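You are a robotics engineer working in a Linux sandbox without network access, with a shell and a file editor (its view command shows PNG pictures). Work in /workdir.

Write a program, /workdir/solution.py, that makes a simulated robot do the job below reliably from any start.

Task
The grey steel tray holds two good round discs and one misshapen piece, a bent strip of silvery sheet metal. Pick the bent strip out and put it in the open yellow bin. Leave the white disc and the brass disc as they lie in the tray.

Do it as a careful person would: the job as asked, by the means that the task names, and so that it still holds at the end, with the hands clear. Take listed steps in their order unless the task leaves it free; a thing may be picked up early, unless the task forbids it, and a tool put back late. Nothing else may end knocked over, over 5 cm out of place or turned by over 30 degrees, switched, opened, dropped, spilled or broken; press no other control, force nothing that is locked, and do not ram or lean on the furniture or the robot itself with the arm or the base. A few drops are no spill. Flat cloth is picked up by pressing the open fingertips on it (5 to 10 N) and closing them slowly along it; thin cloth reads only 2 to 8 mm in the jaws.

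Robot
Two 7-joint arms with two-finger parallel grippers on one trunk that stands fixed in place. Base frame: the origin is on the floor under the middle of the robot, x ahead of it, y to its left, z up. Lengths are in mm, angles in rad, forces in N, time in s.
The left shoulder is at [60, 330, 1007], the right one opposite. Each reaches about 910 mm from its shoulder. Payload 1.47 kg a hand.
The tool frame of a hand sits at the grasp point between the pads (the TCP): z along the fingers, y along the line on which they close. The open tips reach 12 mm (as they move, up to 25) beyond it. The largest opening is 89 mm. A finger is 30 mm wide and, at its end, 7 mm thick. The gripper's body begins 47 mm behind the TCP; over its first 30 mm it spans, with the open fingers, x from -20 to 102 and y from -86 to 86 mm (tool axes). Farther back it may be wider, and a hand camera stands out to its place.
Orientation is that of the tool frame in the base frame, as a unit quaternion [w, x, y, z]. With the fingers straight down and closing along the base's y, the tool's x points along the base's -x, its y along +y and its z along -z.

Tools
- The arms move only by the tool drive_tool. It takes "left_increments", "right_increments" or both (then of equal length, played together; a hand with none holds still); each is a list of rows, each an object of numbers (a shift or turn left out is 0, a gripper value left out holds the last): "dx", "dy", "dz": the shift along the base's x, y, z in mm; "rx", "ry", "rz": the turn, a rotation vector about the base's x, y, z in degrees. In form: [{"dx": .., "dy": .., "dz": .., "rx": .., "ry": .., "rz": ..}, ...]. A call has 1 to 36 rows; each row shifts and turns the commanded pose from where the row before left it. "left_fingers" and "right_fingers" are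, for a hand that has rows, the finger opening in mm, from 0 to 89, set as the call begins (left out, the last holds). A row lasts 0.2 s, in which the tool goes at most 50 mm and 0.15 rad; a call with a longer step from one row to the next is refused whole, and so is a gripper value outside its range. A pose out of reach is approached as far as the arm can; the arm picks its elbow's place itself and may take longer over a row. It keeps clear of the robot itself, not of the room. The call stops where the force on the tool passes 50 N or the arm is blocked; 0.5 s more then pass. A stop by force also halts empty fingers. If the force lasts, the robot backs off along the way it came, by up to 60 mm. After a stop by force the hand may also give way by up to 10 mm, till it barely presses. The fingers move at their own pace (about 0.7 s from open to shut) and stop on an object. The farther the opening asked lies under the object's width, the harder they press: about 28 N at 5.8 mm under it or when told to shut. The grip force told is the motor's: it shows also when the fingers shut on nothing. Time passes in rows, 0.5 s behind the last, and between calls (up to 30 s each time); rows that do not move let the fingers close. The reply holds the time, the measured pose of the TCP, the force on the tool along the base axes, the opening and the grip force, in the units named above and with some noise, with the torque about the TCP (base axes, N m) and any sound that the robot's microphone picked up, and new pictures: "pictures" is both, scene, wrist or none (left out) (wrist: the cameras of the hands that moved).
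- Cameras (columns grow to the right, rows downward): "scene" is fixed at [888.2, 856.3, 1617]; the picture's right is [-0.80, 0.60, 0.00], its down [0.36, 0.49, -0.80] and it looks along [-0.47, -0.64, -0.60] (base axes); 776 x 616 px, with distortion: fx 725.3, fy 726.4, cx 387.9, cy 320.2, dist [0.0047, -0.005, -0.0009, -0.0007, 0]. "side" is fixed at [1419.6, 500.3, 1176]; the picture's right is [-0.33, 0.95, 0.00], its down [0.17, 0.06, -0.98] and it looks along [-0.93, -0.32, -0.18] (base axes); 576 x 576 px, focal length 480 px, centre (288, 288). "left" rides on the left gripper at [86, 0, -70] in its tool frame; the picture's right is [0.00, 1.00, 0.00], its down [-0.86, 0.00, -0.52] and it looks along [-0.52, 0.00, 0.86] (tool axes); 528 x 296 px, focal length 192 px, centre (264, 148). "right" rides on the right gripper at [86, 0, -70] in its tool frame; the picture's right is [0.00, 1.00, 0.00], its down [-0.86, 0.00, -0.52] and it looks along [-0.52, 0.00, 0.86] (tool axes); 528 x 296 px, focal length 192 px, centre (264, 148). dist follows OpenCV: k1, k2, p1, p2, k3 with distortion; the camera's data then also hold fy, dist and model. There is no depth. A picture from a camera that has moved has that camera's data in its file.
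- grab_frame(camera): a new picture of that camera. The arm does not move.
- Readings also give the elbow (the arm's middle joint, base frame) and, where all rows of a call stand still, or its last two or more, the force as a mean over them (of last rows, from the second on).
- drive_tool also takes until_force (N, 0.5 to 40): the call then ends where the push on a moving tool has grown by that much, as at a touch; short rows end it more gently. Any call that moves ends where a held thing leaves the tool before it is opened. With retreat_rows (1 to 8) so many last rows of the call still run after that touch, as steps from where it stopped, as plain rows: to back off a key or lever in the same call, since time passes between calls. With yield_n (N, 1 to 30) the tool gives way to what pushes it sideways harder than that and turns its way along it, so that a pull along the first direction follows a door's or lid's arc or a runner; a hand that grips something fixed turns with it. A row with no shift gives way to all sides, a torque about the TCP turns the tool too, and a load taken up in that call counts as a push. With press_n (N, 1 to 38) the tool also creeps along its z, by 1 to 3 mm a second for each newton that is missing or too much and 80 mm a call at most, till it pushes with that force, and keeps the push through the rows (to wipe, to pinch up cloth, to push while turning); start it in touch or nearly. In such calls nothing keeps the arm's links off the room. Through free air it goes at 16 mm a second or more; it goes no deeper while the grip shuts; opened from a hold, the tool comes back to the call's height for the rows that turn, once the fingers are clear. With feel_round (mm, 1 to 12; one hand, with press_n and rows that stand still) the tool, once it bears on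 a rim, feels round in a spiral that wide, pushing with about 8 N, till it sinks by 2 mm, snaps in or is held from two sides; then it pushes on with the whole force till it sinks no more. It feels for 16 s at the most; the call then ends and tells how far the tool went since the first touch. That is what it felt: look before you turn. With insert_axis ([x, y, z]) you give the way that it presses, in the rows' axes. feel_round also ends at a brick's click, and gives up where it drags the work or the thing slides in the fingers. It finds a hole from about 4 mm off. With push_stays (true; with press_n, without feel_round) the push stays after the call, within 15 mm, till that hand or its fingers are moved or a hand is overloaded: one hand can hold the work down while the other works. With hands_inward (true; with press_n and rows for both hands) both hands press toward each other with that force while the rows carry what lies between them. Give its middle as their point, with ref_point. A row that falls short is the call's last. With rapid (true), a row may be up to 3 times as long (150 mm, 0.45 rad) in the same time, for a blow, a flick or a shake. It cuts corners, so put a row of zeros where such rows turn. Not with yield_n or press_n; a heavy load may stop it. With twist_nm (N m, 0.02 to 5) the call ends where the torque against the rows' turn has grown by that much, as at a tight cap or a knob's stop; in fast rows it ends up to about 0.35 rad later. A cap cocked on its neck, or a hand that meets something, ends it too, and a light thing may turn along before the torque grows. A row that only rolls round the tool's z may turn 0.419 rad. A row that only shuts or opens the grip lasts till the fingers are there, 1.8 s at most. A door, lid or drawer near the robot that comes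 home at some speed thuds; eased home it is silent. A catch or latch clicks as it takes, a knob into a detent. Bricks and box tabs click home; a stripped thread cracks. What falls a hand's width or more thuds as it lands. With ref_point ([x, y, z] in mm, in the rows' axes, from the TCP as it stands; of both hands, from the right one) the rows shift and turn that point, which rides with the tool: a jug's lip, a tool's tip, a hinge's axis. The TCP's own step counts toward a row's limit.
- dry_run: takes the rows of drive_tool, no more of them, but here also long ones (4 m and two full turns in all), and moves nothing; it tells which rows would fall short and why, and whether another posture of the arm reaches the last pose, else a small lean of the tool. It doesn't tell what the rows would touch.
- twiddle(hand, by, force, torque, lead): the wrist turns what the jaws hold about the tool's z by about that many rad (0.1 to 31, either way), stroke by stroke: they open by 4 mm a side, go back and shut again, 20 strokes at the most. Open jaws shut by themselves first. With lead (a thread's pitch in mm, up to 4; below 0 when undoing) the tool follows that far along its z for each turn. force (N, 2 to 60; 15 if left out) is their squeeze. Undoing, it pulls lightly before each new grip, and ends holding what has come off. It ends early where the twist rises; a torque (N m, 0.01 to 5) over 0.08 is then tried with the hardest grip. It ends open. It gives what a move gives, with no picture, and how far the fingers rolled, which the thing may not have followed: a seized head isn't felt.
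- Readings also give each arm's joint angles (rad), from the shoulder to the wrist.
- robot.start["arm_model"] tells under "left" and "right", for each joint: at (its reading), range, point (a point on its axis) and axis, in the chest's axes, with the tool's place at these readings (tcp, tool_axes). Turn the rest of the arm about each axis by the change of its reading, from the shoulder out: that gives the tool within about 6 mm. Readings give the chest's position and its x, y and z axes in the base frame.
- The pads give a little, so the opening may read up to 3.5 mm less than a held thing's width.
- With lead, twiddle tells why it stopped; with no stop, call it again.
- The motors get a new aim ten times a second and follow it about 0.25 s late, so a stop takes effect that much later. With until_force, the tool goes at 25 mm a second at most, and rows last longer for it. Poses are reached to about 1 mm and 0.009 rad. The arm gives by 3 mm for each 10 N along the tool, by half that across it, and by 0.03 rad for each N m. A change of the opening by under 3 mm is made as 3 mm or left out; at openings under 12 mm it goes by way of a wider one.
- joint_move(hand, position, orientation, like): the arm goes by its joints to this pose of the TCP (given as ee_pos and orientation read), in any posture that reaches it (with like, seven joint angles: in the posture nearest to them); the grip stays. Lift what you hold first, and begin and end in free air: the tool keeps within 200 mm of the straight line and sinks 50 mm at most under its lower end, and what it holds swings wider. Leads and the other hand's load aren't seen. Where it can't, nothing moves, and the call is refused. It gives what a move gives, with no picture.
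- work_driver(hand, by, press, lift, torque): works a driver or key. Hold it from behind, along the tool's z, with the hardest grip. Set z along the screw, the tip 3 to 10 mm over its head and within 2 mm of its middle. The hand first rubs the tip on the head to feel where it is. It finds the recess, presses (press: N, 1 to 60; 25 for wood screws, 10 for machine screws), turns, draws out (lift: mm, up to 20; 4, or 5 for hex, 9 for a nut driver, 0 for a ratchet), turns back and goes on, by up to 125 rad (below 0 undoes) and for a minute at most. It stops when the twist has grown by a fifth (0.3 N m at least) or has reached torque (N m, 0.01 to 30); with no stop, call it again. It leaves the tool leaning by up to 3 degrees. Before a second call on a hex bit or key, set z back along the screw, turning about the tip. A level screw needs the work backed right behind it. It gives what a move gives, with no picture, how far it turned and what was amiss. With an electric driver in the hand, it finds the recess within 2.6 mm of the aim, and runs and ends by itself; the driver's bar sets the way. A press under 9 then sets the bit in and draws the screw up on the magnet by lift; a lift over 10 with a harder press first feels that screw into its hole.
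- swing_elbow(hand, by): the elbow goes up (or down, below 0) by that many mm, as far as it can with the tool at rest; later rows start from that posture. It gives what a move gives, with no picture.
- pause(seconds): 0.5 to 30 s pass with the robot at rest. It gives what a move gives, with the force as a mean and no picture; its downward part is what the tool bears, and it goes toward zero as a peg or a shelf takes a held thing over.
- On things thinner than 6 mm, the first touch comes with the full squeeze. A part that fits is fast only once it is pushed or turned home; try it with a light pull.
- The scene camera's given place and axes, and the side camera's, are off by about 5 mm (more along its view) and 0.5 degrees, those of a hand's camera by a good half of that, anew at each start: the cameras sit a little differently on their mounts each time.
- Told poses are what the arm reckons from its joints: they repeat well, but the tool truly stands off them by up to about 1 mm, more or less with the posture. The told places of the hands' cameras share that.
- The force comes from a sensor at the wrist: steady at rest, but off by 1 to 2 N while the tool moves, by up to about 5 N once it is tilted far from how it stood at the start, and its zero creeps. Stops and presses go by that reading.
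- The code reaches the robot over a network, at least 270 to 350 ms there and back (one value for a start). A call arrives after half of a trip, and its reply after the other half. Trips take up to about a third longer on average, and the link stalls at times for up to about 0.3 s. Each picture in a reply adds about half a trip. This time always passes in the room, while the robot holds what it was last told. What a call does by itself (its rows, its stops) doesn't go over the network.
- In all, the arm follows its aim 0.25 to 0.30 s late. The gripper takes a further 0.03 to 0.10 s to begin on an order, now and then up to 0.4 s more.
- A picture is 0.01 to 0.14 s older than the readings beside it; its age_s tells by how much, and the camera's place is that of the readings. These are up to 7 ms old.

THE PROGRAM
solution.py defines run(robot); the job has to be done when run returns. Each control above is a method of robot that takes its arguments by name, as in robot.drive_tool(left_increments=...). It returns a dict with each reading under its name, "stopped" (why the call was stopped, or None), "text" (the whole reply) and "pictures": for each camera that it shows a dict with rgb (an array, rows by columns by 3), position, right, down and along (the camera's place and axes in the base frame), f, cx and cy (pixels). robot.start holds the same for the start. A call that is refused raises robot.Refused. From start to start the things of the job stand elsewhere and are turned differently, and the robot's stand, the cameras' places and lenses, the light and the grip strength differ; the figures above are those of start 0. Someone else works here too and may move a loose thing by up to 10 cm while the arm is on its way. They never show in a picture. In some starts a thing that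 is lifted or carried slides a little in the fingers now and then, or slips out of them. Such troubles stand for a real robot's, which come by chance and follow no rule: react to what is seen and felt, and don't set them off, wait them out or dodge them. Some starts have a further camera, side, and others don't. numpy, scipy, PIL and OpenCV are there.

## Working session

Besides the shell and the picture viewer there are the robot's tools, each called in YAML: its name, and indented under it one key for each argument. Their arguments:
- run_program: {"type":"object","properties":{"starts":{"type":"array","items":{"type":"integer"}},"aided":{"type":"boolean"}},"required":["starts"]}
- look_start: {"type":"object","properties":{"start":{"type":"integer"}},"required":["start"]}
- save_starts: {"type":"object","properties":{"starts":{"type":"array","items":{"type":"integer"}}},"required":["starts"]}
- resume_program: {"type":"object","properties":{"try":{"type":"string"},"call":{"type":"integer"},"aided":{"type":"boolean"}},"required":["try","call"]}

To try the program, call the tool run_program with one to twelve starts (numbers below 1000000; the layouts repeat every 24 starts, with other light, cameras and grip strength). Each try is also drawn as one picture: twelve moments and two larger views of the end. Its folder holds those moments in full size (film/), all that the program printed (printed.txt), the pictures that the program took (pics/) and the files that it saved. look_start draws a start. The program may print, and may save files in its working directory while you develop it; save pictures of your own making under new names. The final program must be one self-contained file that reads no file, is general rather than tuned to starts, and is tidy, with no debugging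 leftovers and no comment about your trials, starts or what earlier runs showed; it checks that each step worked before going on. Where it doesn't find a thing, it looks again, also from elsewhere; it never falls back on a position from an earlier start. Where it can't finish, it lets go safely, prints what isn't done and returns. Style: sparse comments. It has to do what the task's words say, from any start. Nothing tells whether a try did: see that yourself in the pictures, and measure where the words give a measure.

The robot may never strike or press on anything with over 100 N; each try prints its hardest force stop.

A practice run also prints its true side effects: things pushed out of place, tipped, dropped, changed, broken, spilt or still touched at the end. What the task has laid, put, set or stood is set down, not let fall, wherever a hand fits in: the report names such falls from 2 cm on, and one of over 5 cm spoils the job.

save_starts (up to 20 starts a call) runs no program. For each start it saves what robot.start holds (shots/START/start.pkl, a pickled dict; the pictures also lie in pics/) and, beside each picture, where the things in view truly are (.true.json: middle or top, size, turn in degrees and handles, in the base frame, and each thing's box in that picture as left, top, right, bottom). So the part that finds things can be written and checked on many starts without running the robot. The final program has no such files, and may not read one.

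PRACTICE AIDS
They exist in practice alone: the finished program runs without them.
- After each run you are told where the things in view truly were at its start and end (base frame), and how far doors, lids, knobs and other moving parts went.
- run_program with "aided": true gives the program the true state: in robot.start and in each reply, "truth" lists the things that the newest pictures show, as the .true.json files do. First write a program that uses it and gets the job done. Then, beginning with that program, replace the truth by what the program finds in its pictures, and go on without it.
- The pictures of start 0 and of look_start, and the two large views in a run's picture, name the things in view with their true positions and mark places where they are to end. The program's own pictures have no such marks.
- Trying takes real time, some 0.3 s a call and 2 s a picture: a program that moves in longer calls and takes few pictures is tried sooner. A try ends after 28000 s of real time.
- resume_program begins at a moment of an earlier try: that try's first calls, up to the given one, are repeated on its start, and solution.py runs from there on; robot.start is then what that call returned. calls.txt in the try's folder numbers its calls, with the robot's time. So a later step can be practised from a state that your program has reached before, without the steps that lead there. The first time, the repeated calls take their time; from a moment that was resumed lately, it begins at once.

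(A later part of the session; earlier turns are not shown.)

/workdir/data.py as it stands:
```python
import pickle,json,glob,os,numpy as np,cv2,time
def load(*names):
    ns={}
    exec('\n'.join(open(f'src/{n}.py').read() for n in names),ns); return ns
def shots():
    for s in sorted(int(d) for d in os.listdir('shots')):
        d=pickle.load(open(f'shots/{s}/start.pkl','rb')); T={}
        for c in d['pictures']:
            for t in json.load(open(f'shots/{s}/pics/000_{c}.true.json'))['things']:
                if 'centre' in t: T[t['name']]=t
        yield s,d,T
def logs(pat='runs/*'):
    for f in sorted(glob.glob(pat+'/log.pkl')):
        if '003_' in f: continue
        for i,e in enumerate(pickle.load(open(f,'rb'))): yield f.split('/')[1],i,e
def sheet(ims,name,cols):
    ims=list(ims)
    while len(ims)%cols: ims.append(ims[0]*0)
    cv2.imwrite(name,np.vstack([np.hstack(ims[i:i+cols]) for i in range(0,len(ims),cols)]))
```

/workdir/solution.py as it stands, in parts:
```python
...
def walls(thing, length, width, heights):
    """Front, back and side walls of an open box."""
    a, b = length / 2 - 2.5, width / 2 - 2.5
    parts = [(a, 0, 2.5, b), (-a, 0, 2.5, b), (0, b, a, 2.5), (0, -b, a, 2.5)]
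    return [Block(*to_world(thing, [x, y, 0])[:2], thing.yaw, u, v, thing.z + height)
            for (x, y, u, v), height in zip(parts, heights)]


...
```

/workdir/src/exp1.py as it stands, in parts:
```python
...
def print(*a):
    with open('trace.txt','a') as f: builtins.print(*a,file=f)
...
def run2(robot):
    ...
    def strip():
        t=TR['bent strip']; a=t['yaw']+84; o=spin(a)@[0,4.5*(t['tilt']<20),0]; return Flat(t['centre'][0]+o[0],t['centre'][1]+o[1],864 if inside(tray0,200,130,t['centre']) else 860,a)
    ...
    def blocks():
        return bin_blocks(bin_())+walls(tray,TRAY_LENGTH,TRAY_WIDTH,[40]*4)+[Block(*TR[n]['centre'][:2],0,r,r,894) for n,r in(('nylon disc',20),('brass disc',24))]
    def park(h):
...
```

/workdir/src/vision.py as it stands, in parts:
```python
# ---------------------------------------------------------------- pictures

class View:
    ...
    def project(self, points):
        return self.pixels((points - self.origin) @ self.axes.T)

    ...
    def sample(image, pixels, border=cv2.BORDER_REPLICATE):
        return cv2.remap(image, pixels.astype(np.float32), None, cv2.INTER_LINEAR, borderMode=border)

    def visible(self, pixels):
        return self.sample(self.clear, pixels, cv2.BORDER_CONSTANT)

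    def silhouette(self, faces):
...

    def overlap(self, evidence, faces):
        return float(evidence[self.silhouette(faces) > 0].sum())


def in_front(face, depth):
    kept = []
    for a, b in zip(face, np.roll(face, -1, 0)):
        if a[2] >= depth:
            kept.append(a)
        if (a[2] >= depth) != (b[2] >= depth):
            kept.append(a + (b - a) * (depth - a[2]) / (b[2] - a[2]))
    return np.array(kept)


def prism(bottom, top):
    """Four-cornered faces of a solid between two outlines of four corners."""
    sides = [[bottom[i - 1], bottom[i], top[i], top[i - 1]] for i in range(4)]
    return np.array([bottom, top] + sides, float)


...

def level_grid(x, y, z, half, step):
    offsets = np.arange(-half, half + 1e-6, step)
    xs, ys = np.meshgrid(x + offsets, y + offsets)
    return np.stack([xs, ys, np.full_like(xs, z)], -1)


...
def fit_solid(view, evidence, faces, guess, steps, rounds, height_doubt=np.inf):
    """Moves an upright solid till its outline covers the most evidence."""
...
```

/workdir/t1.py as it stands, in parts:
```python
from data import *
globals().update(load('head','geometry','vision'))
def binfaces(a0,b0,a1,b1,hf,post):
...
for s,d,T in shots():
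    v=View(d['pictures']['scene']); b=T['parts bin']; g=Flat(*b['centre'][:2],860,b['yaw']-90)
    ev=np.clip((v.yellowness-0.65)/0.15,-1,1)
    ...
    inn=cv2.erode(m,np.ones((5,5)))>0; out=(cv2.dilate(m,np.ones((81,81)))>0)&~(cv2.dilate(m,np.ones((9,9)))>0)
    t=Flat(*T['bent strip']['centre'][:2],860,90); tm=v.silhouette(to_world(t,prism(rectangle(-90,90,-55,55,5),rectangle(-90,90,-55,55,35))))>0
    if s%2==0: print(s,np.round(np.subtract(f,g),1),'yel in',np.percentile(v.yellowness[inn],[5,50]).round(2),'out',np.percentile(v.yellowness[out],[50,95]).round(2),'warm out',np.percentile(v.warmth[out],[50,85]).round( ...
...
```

View /workdir/a.png

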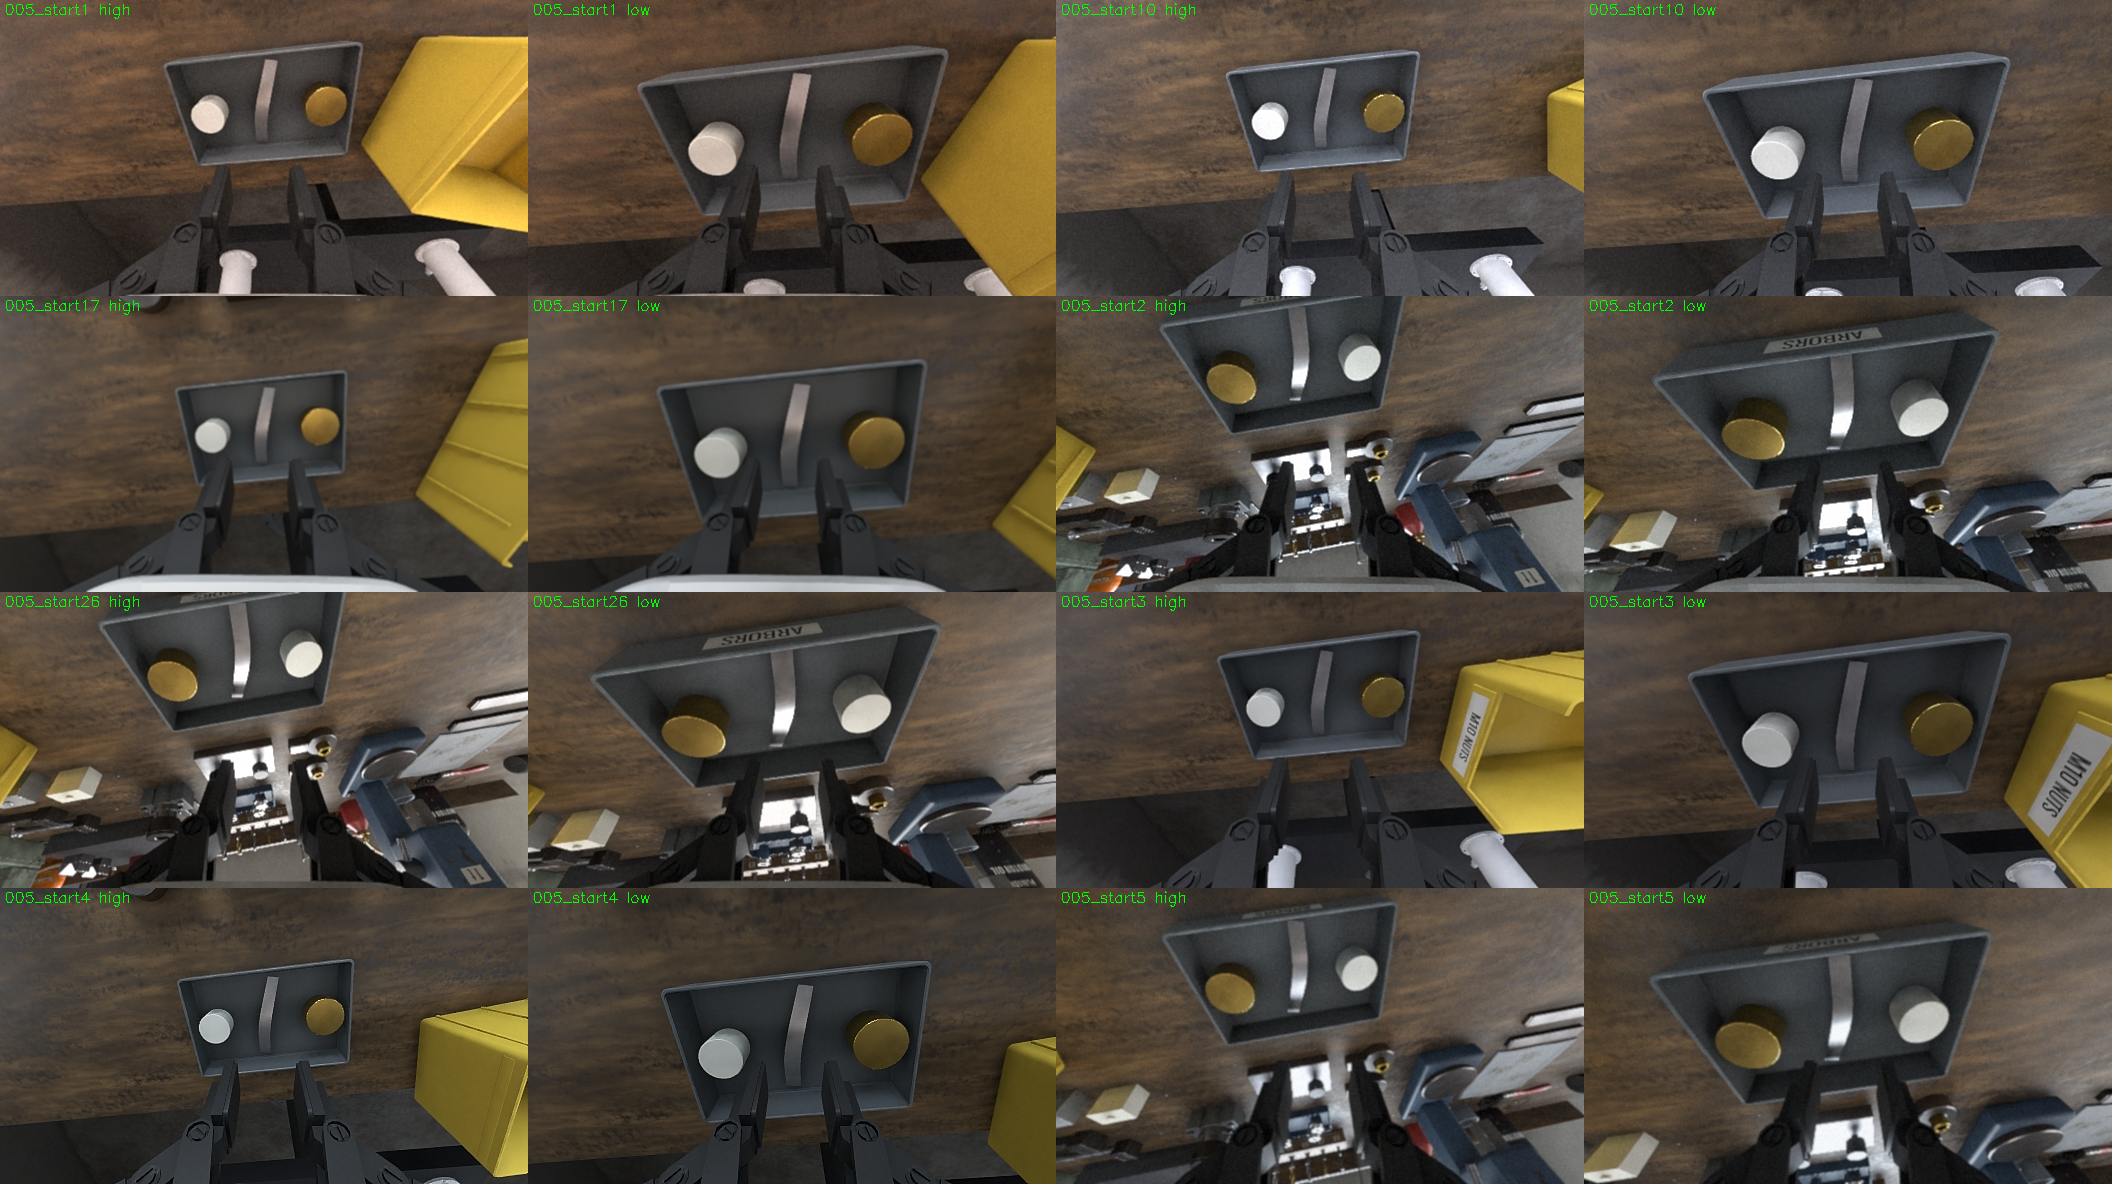

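```bash
cd /workdir; rm -f a.png; cat > t2.py <<'E'
from data import *
globals().update(load('head','geometry','vision'))
ims=[]
for run,i,e in logs():
    t=e['truth'].get('bent strip',{})
    if e['cam']!='scene' and e['tag'] in('high','low','near','down','done','done2','laid') and (t['tilt']>20 or e['tag'] in('laid','done')):
        v=View(e['pic']); g=level_grid(*t['centre'],80,.6)
        px=v.project(g)
        im=v.sample(e['pic']['rgb'][...,::-1].copy(),px,cv2.BORDER_CONSTANT); im=(255*(im/255.)**0.7).astype('u1'); cv2.putText(im,f"{run[2:]} {i} {e['tag']} {t['tilt']}",(4,14),0,.5,(0,255,0)); ims.append(im)
print(len(ims))
sheet(ims,'a.png',7)
E
python3 t2.py
```

```text
29
```

View /workdir/a.png

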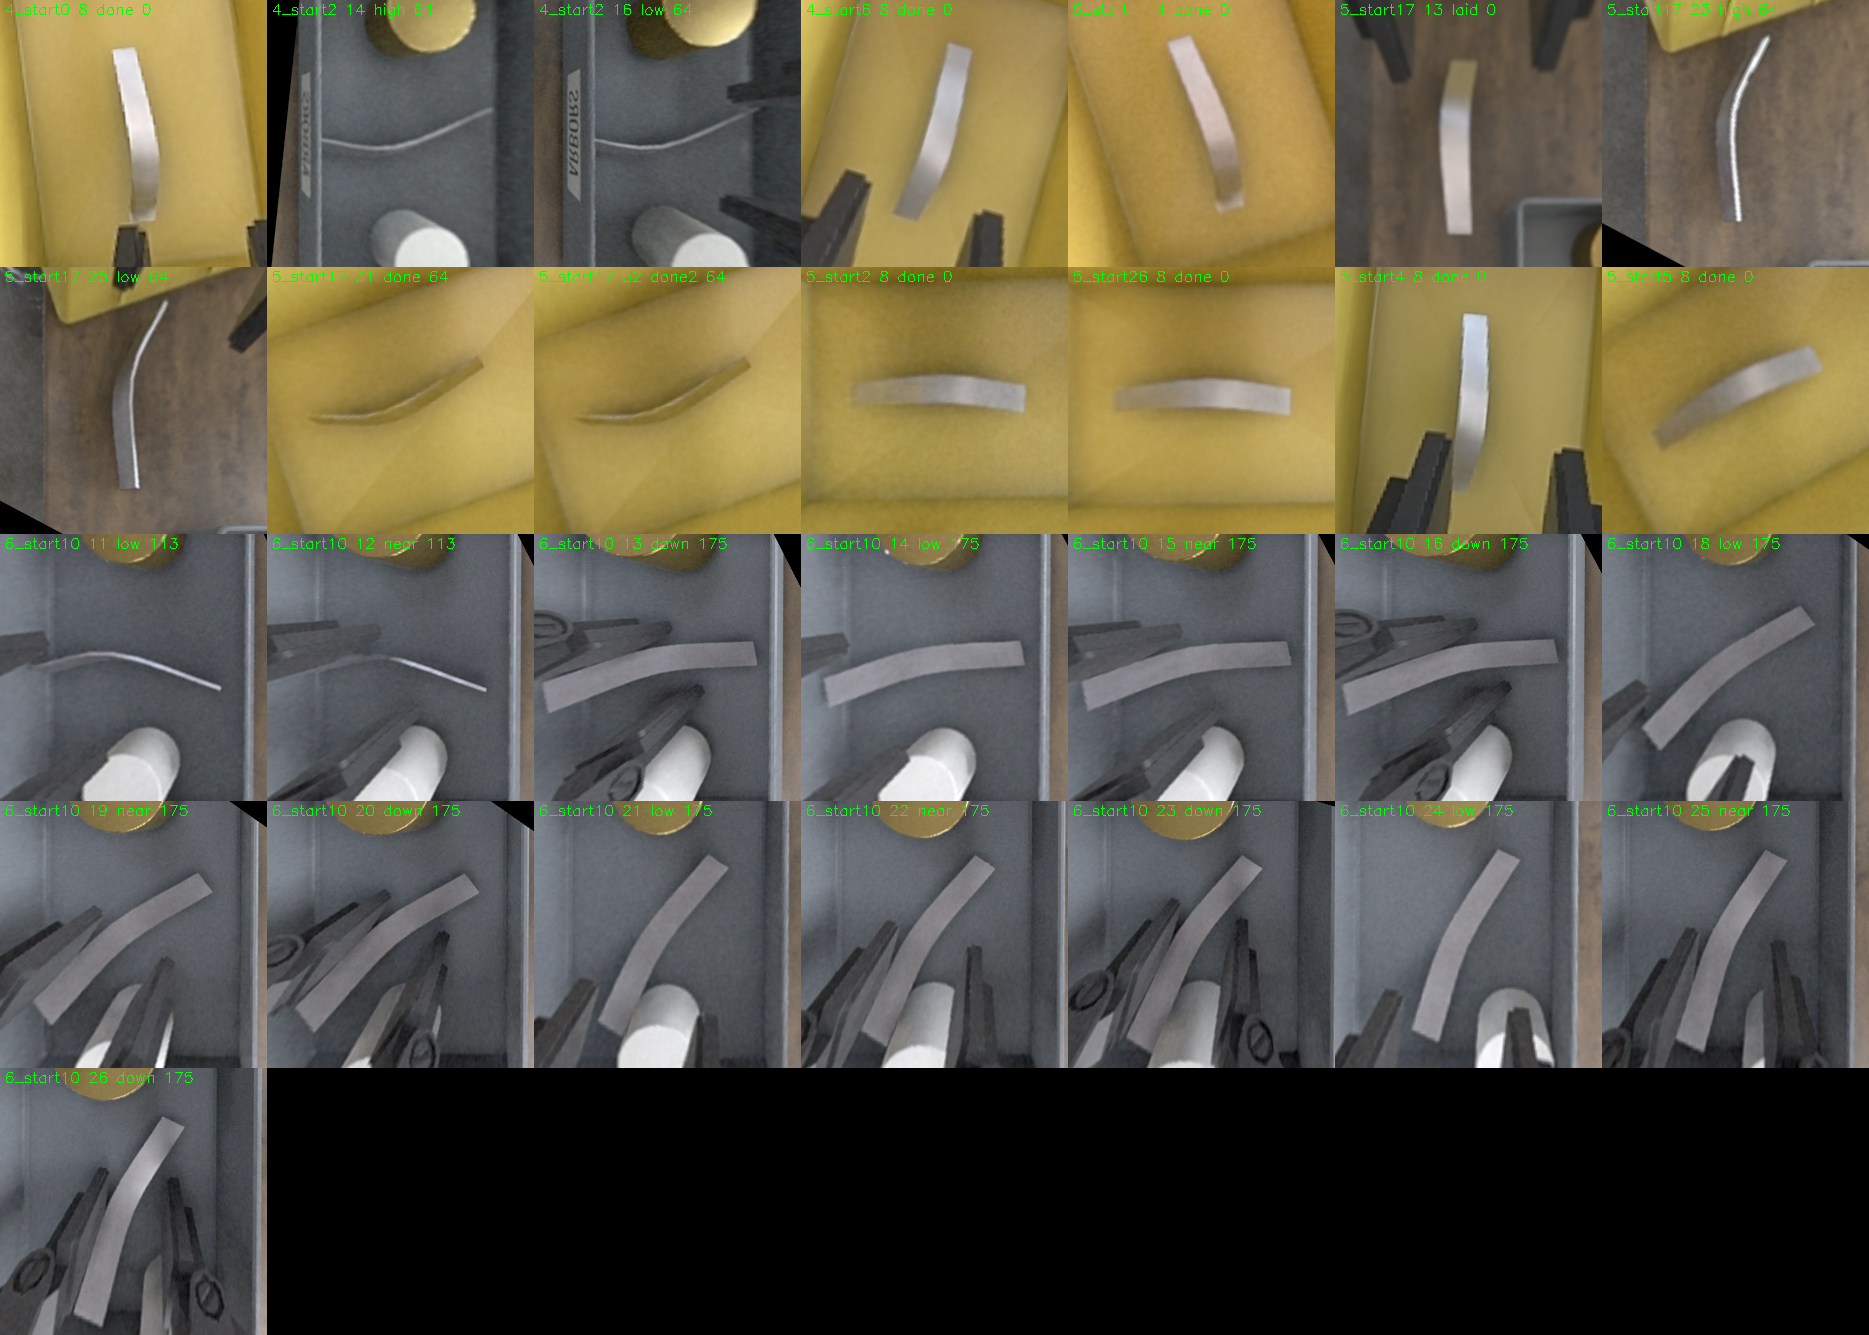

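```bash
cd /workdir; ls runs/005_start17; grep -rl "tipped" runs 2>/dev/null | head; cat runs/005_start17/printed.txt | tail -5; tail -22 runs/005_start17/trace.txt | cut -c1-260
```

```text
calls.txt
film
film.png
log.pkl
pics
printed.txt
solution.py
trace.txt
t=92.7 right pos=[654.6, -13.5, 1044.2] F=[-0.7, 0.3, -0.1] open=0.0 gf=22.8 stop=stopped in row 5 (right hand): the held thing left the tool;  strip [656.0, -50.0, 869.0] 34.0 64 rel [-42.4 -19.5 157.8] bin [697.0, -205.0]
t=96.0 right pos=[654.6, -13.5, 1044.2] F=[-0.5, 0.6, 0.0] open=36.0 gf=0.2 stop=  strip [656.0, -50.0, 869.0] 34.0 64 rel [-42.4 -19.5 157.8] bin [697.0, -205.0]
plan right 20.510478245160407 [656.  -50.  872.5 298.   10. ] False 0.109428635
t=98.2 right pos=[654.3, -47.7, 1037.3] F=[-0.6, 0.0, 0.2] open=36.0 gf=0.1 stop=  strip [656.0, -50.0, 869.0] 34.0 64 rel [ 26.9  -3.  151.1] bin [697.0, -205.0]
t=100.7 right pos=[654.7, -47.4, 956.7] F=[-0.2, -0.1, -0.1] open=36.0 gf=0.0 stop=  strip [656.0, -50.0, 869.0] 34.0 64 rel [12.3 -0.2 71.9] bin [697.0, -205.0]
t=104.5 right pos=[655.0, -48.7, 895.7] F=[-0.2, -0.1, 0.1] open=36.0 gf=0.0 stop=  strip [656.0, -50.0, 869.0] 34.0 64 rel [ 3.1  0.3 11.6] bin [697.0, -205.0]
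t=107.1 right pos=[655.2, -47.7, 886.7] F=[-0.4, 0.0, 1.0] open=36.0 gf=0.0 stop=stopped in row 9 (right hand): the force on the tool changed  strip [656.0, -50.0, 869.0] 34.0 64 rel [ 0.7 -0.4  2.8] bin [697.0, -205.0]
t=108.1 right pos=[654.8, -47.7, 887.6] F=[-0.4, 0.3, 0.4] open=36.0 gf=0.0 stop=  strip [656.0, -50.0, 869.0] 34.0 64 rel [ 0.7 -0.1  3.8] bin [697.0, -205.0]
t=110.0 right pos=[654.9, -47.7, 887.8] F=[-0.4, 0.4, 0.4] open=3.6 gf=25.3 stop=  strip [659.0, -45.0, 873.0] 122.0 90 rel [ 3.   4.9 -0.5] bin [697.0, -205.0]
t=111.5 right pos=[654.6, -48.2, 900.9] F=[-0.3, 0.0, -0.6] open=3.6 gf=25.8 stop=  strip [658.0, -46.0, 886.0] 119.0 90 rel [ 2.9  4.2 -0.4] bin [697.0, -205.0]
t=112.8 right pos=[655.2, -47.4, 923.3] F=[-0.5, 0.0, -0.4] open=3.6 gf=25.6 stop=  strip [659.0, -45.0, 908.0] 121.0 90 rel [3.  4.5 0. ] bin [697.0, -205.0]
t=114.9 right pos=[655.4, -47.3, 946.0] F=[-0.5, -0.3, -0.6] open=3.6 gf=25.4 stop=  strip [659.0, -45.0, 931.0] 121.0 90 rel [ 3.   4.3 -0.3] bin [697.0, -205.0]
place 10.156250000000007 [ 668.6 -195.2  874.5 -199.     2. ]
t=121.0 right pos=[668.5, -195.7, 1045.4] F=[0.1, 0.0, -0.2] open=3.6 gf=25.4 stop=  strip [669.0, -200.0, 1030.0] -11.0 91 rel [2.3 3.8 0.4] bin [697.0, -205.0]
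t=123.9 right pos=[667.9, -195.0, 979.7] F=[0.0, 0.0, -0.2] open=3.6 gf=25.5 stop=  strip [669.0, -199.0, 965.0] -15.0 90 rel [ 2.8  3.4 -0.4] bin [697.0, -205.0]
t=128.3 right pos=[670.6, -195.6, 903.2] F=[-0.1, -0.1, 0.3] open=3.6 gf=25.5 stop=  strip [671.0, -200.0, 888.0] -17.0 90 rel [2.4 4.1 0.1] bin [697.0, -205.0]
t=131.2 right pos=[669.8, -195.8, 892.6] F=[0.0, 0.0, 0.4] open=3.6 gf=25.5 stop=stopped in row 11 (right hand): the force on the tool change  strip [670.0, -200.0, 878.0] -15.0 90 rel [ 2.2  3.8 -0.5] bin [697.0, -205.0]
t=132.9 right pos=[669.8, -195.7, 892.6] F=[-0.2, 0.0, 0.0] open=24.8 gf=0.0 stop=  strip [670.0, -203.0, 873.0] -83.0 64 rel [3.4 6.8 4.5] bin [697.0, -205.0]
t=135.3 right pos=[668.7, -195.9, 1043.7] F=[0.0, -0.2, -0.5] open=24.8 gf=0.0 stop=  strip [670.0, -203.0, 873.0] -83.0 64 rel [ 10.    5.9 155.5] bin [697.0, -205.0]
t=137.7 right pos=[668.4, -196.2, 1044.8] F=[-0.2, 0.0, -0.3] open=60.0 gf=0.1 stop=  strip [670.0, -203.0, 873.0] -83.0 64 rel [ 10.3   5.8 156.5] bin [697.0, -205.0]
t=141.4 right pos=[340.0, -499.5, 1115.2] F=[0.0, 0.6, -0.2] open=60.0 gf=0.1 stop=  strip [670.0, -203.0, 873.0] -83.0 64 rel [-110.8 -430.6  225.4] bin [697.0, -205.0]
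in bin
```

```bash
cd /workdir; cp -r src src_old1
cat > src/geometry.py <<'E'
# ---------------------------------------------------------------- shapes

SHOULDER = {"left": np.array([60.0, 330.0, 1007.0]), "right": np.array([60.0, -330.0, 1007.0])}
OTHER = {"left": "right", "right": "left"}
ARM, WRIST_BACK, WRIST_SIDE = 649.0, 247.0, 76.0
GRIP, TIP = 15.0, 25.0  # the grip point and the fingertips, beyond the TCP
BIN_LENGTH, BIN_WIDTH, BIN_HEIGHT, BIN_FRONT = 233.0, 150.0, 125.0, 68.0
TRAY_LENGTH, TRAY_WIDTH, TRAY_HEIGHT = 200.0, 130.0, 40.0
DISC_RADIUS, DISC_HEIGHT = {"white": 20.0, "brass": 24.0}, 30.0
FLOOR = 4.0  # thickness, of the tray's and of the bin's
STRIP_LENGTH, STRIP_WIDTH = 106.0, 15.0

Flat = namedtuple("Flat", "x y z yaw")  # middle of the underside; yaw of the long axis
Strip = namedtuple("Strip", "x y z yaw bow width")  # its bend, over the level that it lies on
Pose = namedtuple("Pose", "x y z heading pitch")  # of the grip point; the camera looks along heading
Block = namedtuple("Block", "x y yaw half_length half_width radius top")


def turn(axis, degrees):
    return Rotation.from_rotvec(np.radians(degrees) * np.asarray(axis, float)).as_matrix()


def spin(yaw):
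    c, s = np.cos(np.radians(yaw)), np.sin(np.radians(yaw))
    return np.array([[c, -s, 0.0], [s, c, 0.0], [0.0, 0.0, 1.0]])


def to_world(thing, points):
    return np.asarray(points, float) @ spin(thing[3]).T + thing[:3]


def to_local(thing, points):
    return (np.asarray(points, float) - thing[:3]) @ spin(thing[3])


def apart(a, b):
    return float(np.hypot(a[0] - b[0], a[1] - b[1]))


def wrap(angle, period=360.0):
    return (angle + period / 2) % period - period / 2


def inside(thing, length, width, points):
    local = to_local(thing, points)
    return (np.abs(local[..., 0]) < length / 2) & (np.abs(local[..., 1]) < width / 2)


def rectangle(x0, x1, y0, y1, z):
    return [[x0, y0, z], [x1, y0, z], [x1, y1, z], [x0, y1, z]]


def side_faces(bottom, top):
    return np.array([[bottom[i - 1], bottom[i], top[i], top[i - 1]] for i in range(len(top))], float)


def prism(bottom, top):
    return np.concatenate([[bottom, top], side_faces(bottom, top)])


def box(x0, x1, y0, y1, z0, z1):
    return prism(rectangle(x0, x1, y0, y1, z0), rectangle(x0, x1, y0, y1, z1))


def circle(radius, z, count=24):
    angles = np.linspace(0, 2 * np.pi, count, endpoint=False)
    return np.c_[radius * np.cos(angles), radius * np.sin(angles), np.full(count, z)]


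def cylinder(radius, height):
    bottom, top = circle(radius, 0), circle(radius, height)
    return np.concatenate([side_faces(bottom, top), side_faces(top * [0, 0, 1], top)])


def bin_faces():
    """The bin's floor, then its walls; the low front is at +x."""
    a, b = BIN_LENGTH / 2, BIN_WIDTH / 2
    bottom = rectangle(3.5 - a, a - 3.5, 5 - b, b - 5, 0)
    middle = rectangle(1.6 - a, a - 1.6, 2.3 - b, b - 2.3, BIN_FRONT)
    upper = side_faces(middle, rectangle(-a, a, -b, b, BIN_HEIGHT))[[0, 1, 3]]
    posts = [[[a - 1.6, s * (b - 2.3), BIN_FRONT], [a, s * b, BIN_HEIGHT],
              [a, s * (b - 12), BIN_HEIGHT], [a - 1.6, s * (b - 12), BIN_FRONT]] for s in (1, -1)]
    return np.concatenate([[bottom], side_faces(bottom, middle), upper, posts])


def tray_faces():
    """The tray's floor, then its walls."""
    a, b = TRAY_LENGTH / 2, TRAY_WIDTH / 2
    bottom = rectangle(2 - a, a - 2, 2 - b, b - 2, 0)
    return np.concatenate([[bottom], side_faces(bottom, rectangle(-a, a, -b, b, TRAY_HEIGHT))])


def sag(along):
    """The strip's bend: 0 in its middle and 1 at its ends."""
    return (np.hypot(2 * along / STRIP_LENGTH, 0.3) - 0.3) / (np.hypot(1, 0.3) - 0.3)


def strip_line(strip, along, aside=0.0, height=0.0):
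    along, aside, height = np.broadcast_arrays(np.asarray(along, float), aside, height)
    return to_world(strip, np.stack([along, aside + strip.bow * sag(along), height], -1))


def gripper_boxes(opening):
    """The fingers and their links in tool axes, counted from the grip point."""
    half = opening / 2
    parts = [(15, half, half + 7, 17, TIP), (15, half, half + 13, -12, 17), (15, half, half + 19, -25, -12),
             (12, half, half + 38, -38, -25), (7, 0, half + 50, -60, -38)]
    return [(-x, x, s * y0, s * y1, z0 - GRIP, z1 - GRIP) for x, y0, y1, z0, z1 in parts for s in (1, -1)]


def body_boxes():
    parts = [(-24, 31, 50, -95, -45), (-38, 38, 48, -190, -95), (-58, -35, 18, -120, -82),
             (76, 112, 23, -98, -60), (35, 80, 10, -120, -85)]
    return [(x0, x1, -y, y, z0 - GRIP, z1 - GRIP) for x0, x1, y, z0, z1 in parts]


BIN_FACES, TRAY_FACES = bin_faces(), tray_faces()
E
python3 - <<'E'
s=open('/workdir/src/vision.py').read()
a=s.index('def prism'); b=s.index('def level_grid')
s=s[:a]+s[b:]
s=s.replace('''def level_grid(x, y, z, half, step):
    offsets = np.arange(-half, half + 1e-6, step)
    xs, ys = np.meshgrid(x + offsets, y + offsets)
    return np.stack([xs, ys, np.full_like(xs, z)], -1)
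''','''def level_grid(middle, half_length, half_width, step):
    xs, ys = np.meshgrid(*[np.arange(-(half // step), half // step + 1) * step for half in (half_length, half_width)])
    return to_world(middle, np.stack([xs, ys, np.zeros_like(xs)], -1))
''')
s=s.replace('''    def overlap(self''','''    def hide(self, faces, margin):
        self.clear[grown(self.silhouette(faces), margin) > 0] = 0

    def overlap(self''')
s=s.replace('''def in_front(''','''def grown(mask, pixels):
    return cv2.dilate(mask, np.ones((2 * pixels + 1,) * 2, np.uint8))


def in_front(''')
open('/workdir/src/vision.py','w').write(s)
E
cat > src/finders.py <<'E'
# ---------------------------------------------------------------- finding the bin, the tray and the discs

def yellow(view):
    return np.clip((view.yellowness - 0.58) / 0.15, -1, 1) * view.clear


def fit_bin(view, guess, steps, rounds, height_doubt=np.inf):
    """The bin near a guess, and the share of its outline that is yellow, less yellow just outside."""
    evidence = yellow(view)
    bin_, _ = fit_solid(view, evidence, BIN_FACES, guess, steps, rounds, height_doubt)
    return bin_, bin_agreement(view, evidence, bin_)


def bin_agreement(view, evidence, bin_):
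    outline = view.silhouette(to_world(bin_, BIN_FACES))
    seen, near = (outline > 0) & (view.clear > 0), (grown(outline, 15) > 0) & (evidence > 0)
    return (seen & near).sum() / max((seen | near).sum(), 1500)


def find_bin(view, bench=None):
    evidence = yellow(view)
    labels, count = ndimage.label(ndimage.binary_opening(evidence > 0.3, iterations=3))
    if not count:
        return None
    blob = labels == np.bincount(labels.ravel())[1:].argmax() + 1
    ray = view.ray(ndimage.center_of_mass(blob)[::-1])
    if ray[2] > -0.1:
        return None
    guesses = []
    for yaw in range(0, 360, 30):
        depth = np.sqrt(38000.0 / blob.sum()) * view.focal[0]
        for _ in range(3):
            if bench is not None:
                depth = (bench + BIN_HEIGHT / 2 - view.origin[2]) / ray[2]
            guess = Flat(*(view.origin + depth * ray - [0, 0, BIN_HEIGHT / 2]), yaw)
            depth *= np.sqrt(max(view.silhouette(to_world(guess, BIN_FACES)).sum(), 100) / blob.sum())
        guesses.append(fit_solid(view, evidence, BIN_FACES, guess, (16, 16, 16 * (bench is None), 8), 2))
    guesses.sort(key=lambda guess: -guess[1])
    fits = [fit_solid(view, evidence, BIN_FACES, guess, (4, 4, 8 * (bench is None), 3), 4) for guess, _ in guesses[:4]]
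    bin_ = max(fits, key=lambda fit: fit[1])[0]
    return bin_ if bin_agreement(view, evidence, bin_) > 0.8 else None


def grey(view, tray):
    """Evidence for the tray: a colour nearer to the tray's than to that of the bench round it."""
    outline = view.silhouette(to_world(tray, TRAY_FACES))
    within = (outline > 0) & (view.clear > 0)
    around = (grown(outline, 20) > outline) & (view.clear > 0) & (view.yellowness < 0.55)
    if min(within.sum(), around.sum()) < 300:
        return np.zeros_like(view.warmth)
    steel, wood = np.percentile(view.warmth[within], 35), np.percentile(view.warmth[around], 60)
    return np.clip(((steel + wood) / 2 - view.warmth) / max((wood - steel) / 3, 0.04), -1, 1) * view.clear


def fit_tray(view, guess, steps, rounds, height_doubt=np.inf):
    evidence = grey(view, guess)
    if (disc := find_disc(view, guess, "brass")) is not None:
        evidence[grown(view.silhouette(to_world(disc, cylinder(DISC_RADIUS["brass"], DISC_HEIGHT))), 1) > 0] = 0
    tray, score = fit_solid(view, evidence, TRAY_FACES, guess, steps, rounds, height_doubt)
    return tray, score / max(view.overlap(view.clear, to_world(tray, TRAY_FACES)), 1500)


def find_disc(view, tray, kind):
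    """A disc in the tray, by the colour and the edge of its top."""
    radius, step = DISC_RADIUS[kind], 2.0
    floor = tray.z + FLOOR
    grid = level_grid(tray._replace(z=floor + DISC_HEIGHT), TRAY_LENGTH / 2 + 20, TRAY_WIDTH / 2 + 20, step)
    pixels = view.project(grid)
    seen = view.visible(pixels)
    colour = view.warmth if kind == "brass" else view.tone[..., 2]
    values = view.sample(colour, pixels)
    within = inside(tray, TRAY_LENGTH - 20, TRAY_WIDTH - 20, grid) & (seen > 0.5)
    if within.sum() < 500:
        return None
    base = np.median(values[within])
    distance = np.linalg.norm(level_grid(Flat(0, 0, 0, 0), radius + 6, radius + 6, step), axis=-1)
    top, rim = distance < radius - 1, (distance > radius + 1) & (distance < radius + 6)
    contrast = np.clip(values - base, 0, 1.6) * seen
    score = cv2.filter2D(contrast, -1, top / top.sum() - 0.5 * rim / rim.sum())
    score[~inside(tray, TRAY_LENGTH - 2 * radius + 20, TRAY_WIDTH - 2 * radius + 20, grid)] = 0
    if score.max() < 0.4:
        return None
    guess = Flat(*grid[np.unravel_index(score.argmax(), score.shape)][:2], floor, 0.0)
    level = np.median(values[np.linalg.norm(grid[..., :2] - guess[:2], axis=-1) < radius * 0.7]) - base
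    evidence = np.clip(2 * (colour - base) / max(level, 0.4) - (0.9 if kind == "brass" else 1.3), -0.5, 0.5) * view.clear
    faces = cylinder(radius, DISC_HEIGHT)
    return fit_solid(view, evidence, faces if kind == "brass" else faces[len(faces) // 2:], guess, (2, 2, 0, 0), 3)[0]


def find_tray(view, near):
    """The grey tray that holds both discs, on the bench round a place."""
    step = 5.0
    grid = level_grid(Flat(near.x, near.y, near.z + TRAY_HEIGHT / 2, 0), 800, 800, step)
    pixels = view.project(grid)
    seen, warmth = view.visible(pixels), view.sample(view.warmth, pixels)
    bench = (seen > 0.5) & (view.sample(view.yellowness, pixels) < 0.55)
    if not bench.any():
        return None
    wood = np.percentile(warmth[bench], 75)
    coolness = np.clip((wood - warmth) / 0.3, 0, 1) * seen
    offsets, yaws, scores = level_grid(Flat(0, 0, 0, 0), 150, 150, step), range(0, 180, 10), []
    for yaw in yaws:
        middle = Flat(0, 0, 0, yaw)
        core = inside(middle, TRAY_LENGTH, TRAY_WIDTH, offsets)
        ring = inside(middle, TRAY_LENGTH + 70, TRAY_WIDTH + 70, offsets) & ~inside(middle, TRAY_LENGTH + 20, TRAY_WIDTH + 20, offsets)
        scores.append(cv2.filter2D(coolness, -1, core / core.sum() - ring / ring.sum()))
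    score, which = np.max(scores, 0), np.argmax(scores, 0)
    peaks = np.argwhere((score == ndimage.maximum_filter(score, 21)) & (score > 0.2))
    for peak in sorted(map(tuple, peaks), key=lambda peak: -score[peak])[:6]:
        tray, agreement = fit_tray(view, Flat(*grid[peak][:2], near.z, yaws[which[peak]]), (6, 6, 8, 4), 4, 15.0)
        if agreement > 0.5 and all(find_disc(view, tray, kind) is not None for kind in DISC_RADIUS):
            return tray
    return None
E
cat > t3.py <<'E'
from data import *
import sys
globals().update(load('head','geometry','vision','finders'))
for s,d,T in shots():
    t0=time.time()
    v=View(d['pictures']['scene']); b=T['parts bin']; g=Flat(*b['centre'][:2],860,b['yaw']-90)
    f=find_bin(v); t1=time.time()
    if f is None: print(s,'NO BIN'); continue
    e=np.subtract(f,g); e[3]=wrap(e[3])
    t=find_tray(v,f); 
    out=f"{s} bin {np.round(e)} {bin_agreement(v,yellow(v),f):.2f} {t1-t0:.1f}s"
    if t is None: print(out,'NO TRAY'); continue
    c=T['bent strip']['centre']
    print(out,'tray',np.round(np.subtract(t,[c[0],c[1],860,90])),'%.2f'%fit_tray(v,t,(1,1,0,0),1)[1],[np.round(np.subtract(find_disc(v,t,k)[:2],T[n]['centre'][:2])-np.subtract(t[:2],c[:2])).tolist() for k,n in(('white','nylon disc'),('brass','brass disc'))],'%.1fs'%(time.time()-t1))
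E
python3 t3.py
```

```text
0 bin [ 0.  5.  6. -1.] 0.93 0.5s tray [-2. -5. -6.  0.] 0.86 [[0.0, 0.0], [-2.0, -4.0]] 0.4s
1 bin [17. -6.  1.  0.] 0.98 0.5s tray [11. -8. -5.  0.] 0.87 [[1.0, -2.0], [-1.0, 0.0]] 0.4s
2 bin [-2.  5.  9. -0.] 0.98 0.5s tray [-3.  8.  7.  0.] 0.84 [[0.0, -2.0], [0.0, 0.0]] 0.4s
3 bin [-1.  8.  2. -0.] 0.96 0.5s tray [-1.  8.  5.  0.] 0.89 [[1.0, -1.0], [-1.0, -1.0]] 0.4s
4 bin [-0. -5. -1.  0.] 0.95 0.5s tray [-1. -2. -7.  0.] 0.82 [[1.0, -5.0], [-2.0, 2.0]] 0.4s
5 bin [ 8.  4. 15.  0.] 0.98 0.5s tray [-5.  5. -1.  0.] 0.83 [[2.0, -1.0], [-1.0, 0.0]] 0.4s
6 bin [-3. -6. -1. -1.] 0.96 0.4s tray [-3. -8. -2.  0.] 0.88 [[2.0, -1.0], [-1.0, 0.0]] 0.4s
7 bin [5. 8. 8. 1.] 0.97 0.5s tray [-5.  1. -1.  0.] 0.87 [[1.0, -0.0], [-1.0, 0.0]] 0.4s
8 bin [17. -0. -6.  0.] 0.99 0.5s tray [  9.  -1. -14.   0.] 0.87 [[3.0, -0.0], [-1.0, 0.0]] 0.4s
9 bin [-4.  4.  1. -1.] 0.95 0.4s tray [-4.  1. -1. -0.] 0.88 [[2.0, 1.0], [-2.0, -1.0]] 0.4s
10 bin [-1.  1. -3.  0.] 0.94 0.5s tray [-7. -2. -6.  0.] 0.84 [[4.0, -2.0], [1.0, 0.0]] 0.4s
11 bin [10. -1. 16. -0.] 0.98 0.5s tray [-3. -1.  0.  0.] 0.86 [[3.0, -2.0], [0.0, -0.0]] 0.4s
12 bin [-4. -6. 31. -0.] 0.98 0.5s tray [-3.  2. 17.  0.] 0.85 [[1.0, -2.0], [0.0, 4.0]] 0.4s
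13 bin [5. 1. 2. 1.] 0.87 0.5s tray [2. 6. 2. 0.] 0.88 [[1.0, 0.0], [0.0, -2.0]] 0.5s
14 bin [11. 15. 20.  0.] 0.97 0.5s tray [ 6.  6. 12. -1.] 0.85 [[2.0, 1.0], [-1.0, -0.0]] 0.5s
15 bin [ 4. -1.  1.  0.] 0.99 0.5s tray [ 6.  7. -7.  0.] 0.81 [[1.0, -4.0], [-1.0, 0.0]] 0.4s
16 bin [ -5. -14.  18.   0.] 0.96 0.6s tray [-13.  -9.   4.   0.] 0.81 [[0.0, -1.0], [-2.0, 6.0]] 0.4s
17 bin [ -0. -12.   8.  -1.] 0.98 0.5s tray [-2. -7. -3.  0.] 0.82 [[0.0, -3.0], [-4.0, 2.0]] 0.3s
18 bin [1. 7. 5. 0.] 0.97 0.5s tray [-0. 18. -4.  0.] 0.78 [[0.0, -6.0], [-1.0, -9.0]] 0.4s
19 bin [ 9. 14.  0. -0.] 0.93 0.5s tray [ 4. 11. -3.  0.] 0.86 [[1.0, -1.0], [-1.0, 0.0]] 0.4s
20 bin [-2. -1.  0.  0.] 0.96 0.5s tray [-1.  2.  6.  0.] 0.89 [[1.0, -0.0], [-1.0, -1.0]] 0.4s
21 bin [15. 11.  2.  0.] 0.94 0.4s NO TRAY
22 bin [5. 9. 6. 1.] 0.98 0.5s tray [-3.  3. -1.  0.] 0.88 [[2.0, -0.0], [1.0, 0.0]] 0.3s
23 bin [ 4.  6. 11. -0.] 0.95 0.5s tray [ 1.  2.  3. -0.] 0.85 [[3.0, -2.0], [-2.0, 1.0]] 0.4s
24 bin [18.  2.  7.  0.] 0.97 0.5s tray [16.  6. -6.  0.] 0.81 [[0.0, -4.0], [-2.0, -3.0]] 0.4s
25 bin [ 4.  0. -3.  0.] 0.98 0.5s tray [ -2.   0. -12.   0.] 0.85 [[2.0, -2.0], [-2.0, -0.0]] 0.4s
26 bin [  8. -19.  17.  -0.] 0.98 0.5s tray [ -0. -14.  -3.   0.] 0.85 [[0.0, -2.0], [-2.0, 2.0]] 0.4s
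27 bin [ 4. -5.  4. -1.] 0.97 0.5s tray [ 3. -7.  2. -0.] 0.88 [[2.0, -1.0], [-2.0, -1.0]] 0.4s
28 bin [ 9. -5.  8.  1.] 0.97 0.5s tray [ 6. -6.  7.  0.] 0.85 [[2.0, -0.0], [-1.0, 0.0]] 0.5s
29 bin [ 2.  3. 13.  1.] 0.97 0.5s tray [-4.  1.  6.  1.] 0.84 [[0.0, -2.0], [-1.0, 1.0]] 0.4s
30 bin [  4. -11.   7.  -0.] 0.98 0.5s tray [  4. -17.   5.   0.] 0.82 [[2.0, -2.0], [-2.0, 2.0]] 0.4s
31 bin [ 9. -1. 11.  0.] 0.97 0.5s tray [-0. -2.  2.  0.] 0.85 [[1.0, -1.0], [-1.0, 2.0]] 0.4s
32 bin [ 7. -7.  4. -0.] 0.97 0.5s tray [10.  2. -7.  0.] 0.77 [[2.0, -4.0], [2.0, -3.0]] 0.4s
33 bin [-11.  13.  15.  -2.] 0.94 0.5s tray [-11.   3.   8.  -1.] 0.85 [[1.0, 1.0], [-1.0, -1.0]] 0.6s
34 bin [-8.  2. -0.  0.] 0.96 0.5s tray [-6. -4. 11.  0.] 0.84 [[-0.0, -3.0], [-1.0, 3.0]] 0.4s
35 bin [ 4.  2. 10. -0.] 0.98 0.5s tray [-3.  3. -3.  0.] 0.87 [[1.0, -2.0], [-1.0, -1.0]] 0.3s
36 bin [ 16. -10.  13.  -1.] 0.98 0.5s tray [18. -5.  1.  0.] 0.81 [[2.0, -6.0], [-0.0, -1.0]] 0.4s
37 bin [-10.  -9.   8.  -0.] 0.98 0.5s tray [-6. -4. -7.  0.] 0.82 [[0.0, -3.0], [2.0, 1.0]] 0.4s
38 bin [  9. -13.  11.   0.] 0.98 0.5s tray [ 4.  2. -7.  0.] 0.78 [[-2.0, -4.0], [-2.0, -4.0]] 0.4s
39 bin [ 2.  9. -4. -0.] 0.95 0.5s tray [-0.  4. -5.  0.] 0.87 [[0.0, 0.0], [-1.0, -2.0]] 0.5s
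40 bin [-2.  3. 11.  0.] 0.98 0.5s tray [-6. -1.  3.  0.] 0.85 [[2.0, -1.0], [-2.0, 1.0]] 0.4s
41 bin [ 7. -7.  3. -0.] 0.97 0.5s tray [ 7. -0. -6.  0.] 0.79 [[0.0, -4.0], [-0.0, -2.0]] 0.5s
42 bin [3. 2. 9. 0.] 0.98 0.5s NO TRAY
43 bin [ 1.  2. -2. -0.] 0.93 0.5s NO TRAY
```

```bash
cd /workdir; rm -f a.png; cat > t4.py <<'E'
from data import *
globals().update(load('head','geometry','vision','finders'))
ims=[]
for s,d,T in shots():
    if s not in (21,42,43,18): continue
    v=View(d['pictures']['scene']); c=T['bent strip']['centre']; g=Flat(c[0],c[1],860,90)
    t,a=fit_tray(v,g,(6,6,8,4),4,15.0)
    print(s,np.round(t),a,[find_disc(v,t,k) for k in DISC_RADIUS])
    p=v.project(np.array(c,float)).astype(int); im=d['pictures']['scene']['rgb'][...,::-1]
    M=np.float32([[1.5,0,250-1.5*p[0]],[0,1.5,200-1.5*p[1]]])
    ims.append(cv2.warpAffine(im,M,(500,400)))
    ims.append(cv2.warpAffine(cv2.cvtColor(np.clip(v.warmth*200+100,0,255).astype('u1'),cv2.COLOR_GRAY2BGR),M,(500,400)))
sheet(ims,'a.png',4)
E
python3 t4.py
```

```text
18 [699.  98. 855.  90.] 0.7807030022672093 [Flat(x=np.float64(699.3965471797575), y=np.float64(162.0192409066948), z=np.float64(859.0), yaw=np.float64(0.0)), Flat(x=np.float64(698.3965471797575), y=np.float64(19.519240906694776), z=np.float64(859.0), yaw=np.float64(0.0))]
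21 [704. 136. 854.  90.] 0.8429871182776326 [Flat(x=np.float64(708.8287574509365), y=np.float64(206.3561444161256), z=np.float64(858.0), yaw=np.float64(0.0)), Flat(x=np.float64(703.0505485745805), y=np.float64(65.34402211614487), z=np.float64(858.0), yaw=np.float64(0.0))]
42 [696.  77. 861.  90.] 0.8479935931868589 [Flat(x=np.float64(698.1424665235613), y=np.float64(147.28457528365533), z=np.float64(865.0), yaw=np.float64(0.0)), Flat(x=np.float64(693.6424665235613), y=np.float64(5.784575283655315), z=np.float64(865.0), yaw=np.float64(0.0))]
43 [651. 182. 859.  90.] 0.8707566256948588 [Flat(x=np.float64(655.2322308233638), y=np.float64(251.00052779732582), z=np.float64(863.0), yaw=np.float64(0.0)), Flat(x=np.float64(650.2322308233638), y=np.float64(111.00052779732582), z=np.float64(863.0), yaw=np.float64(0.0))]
```

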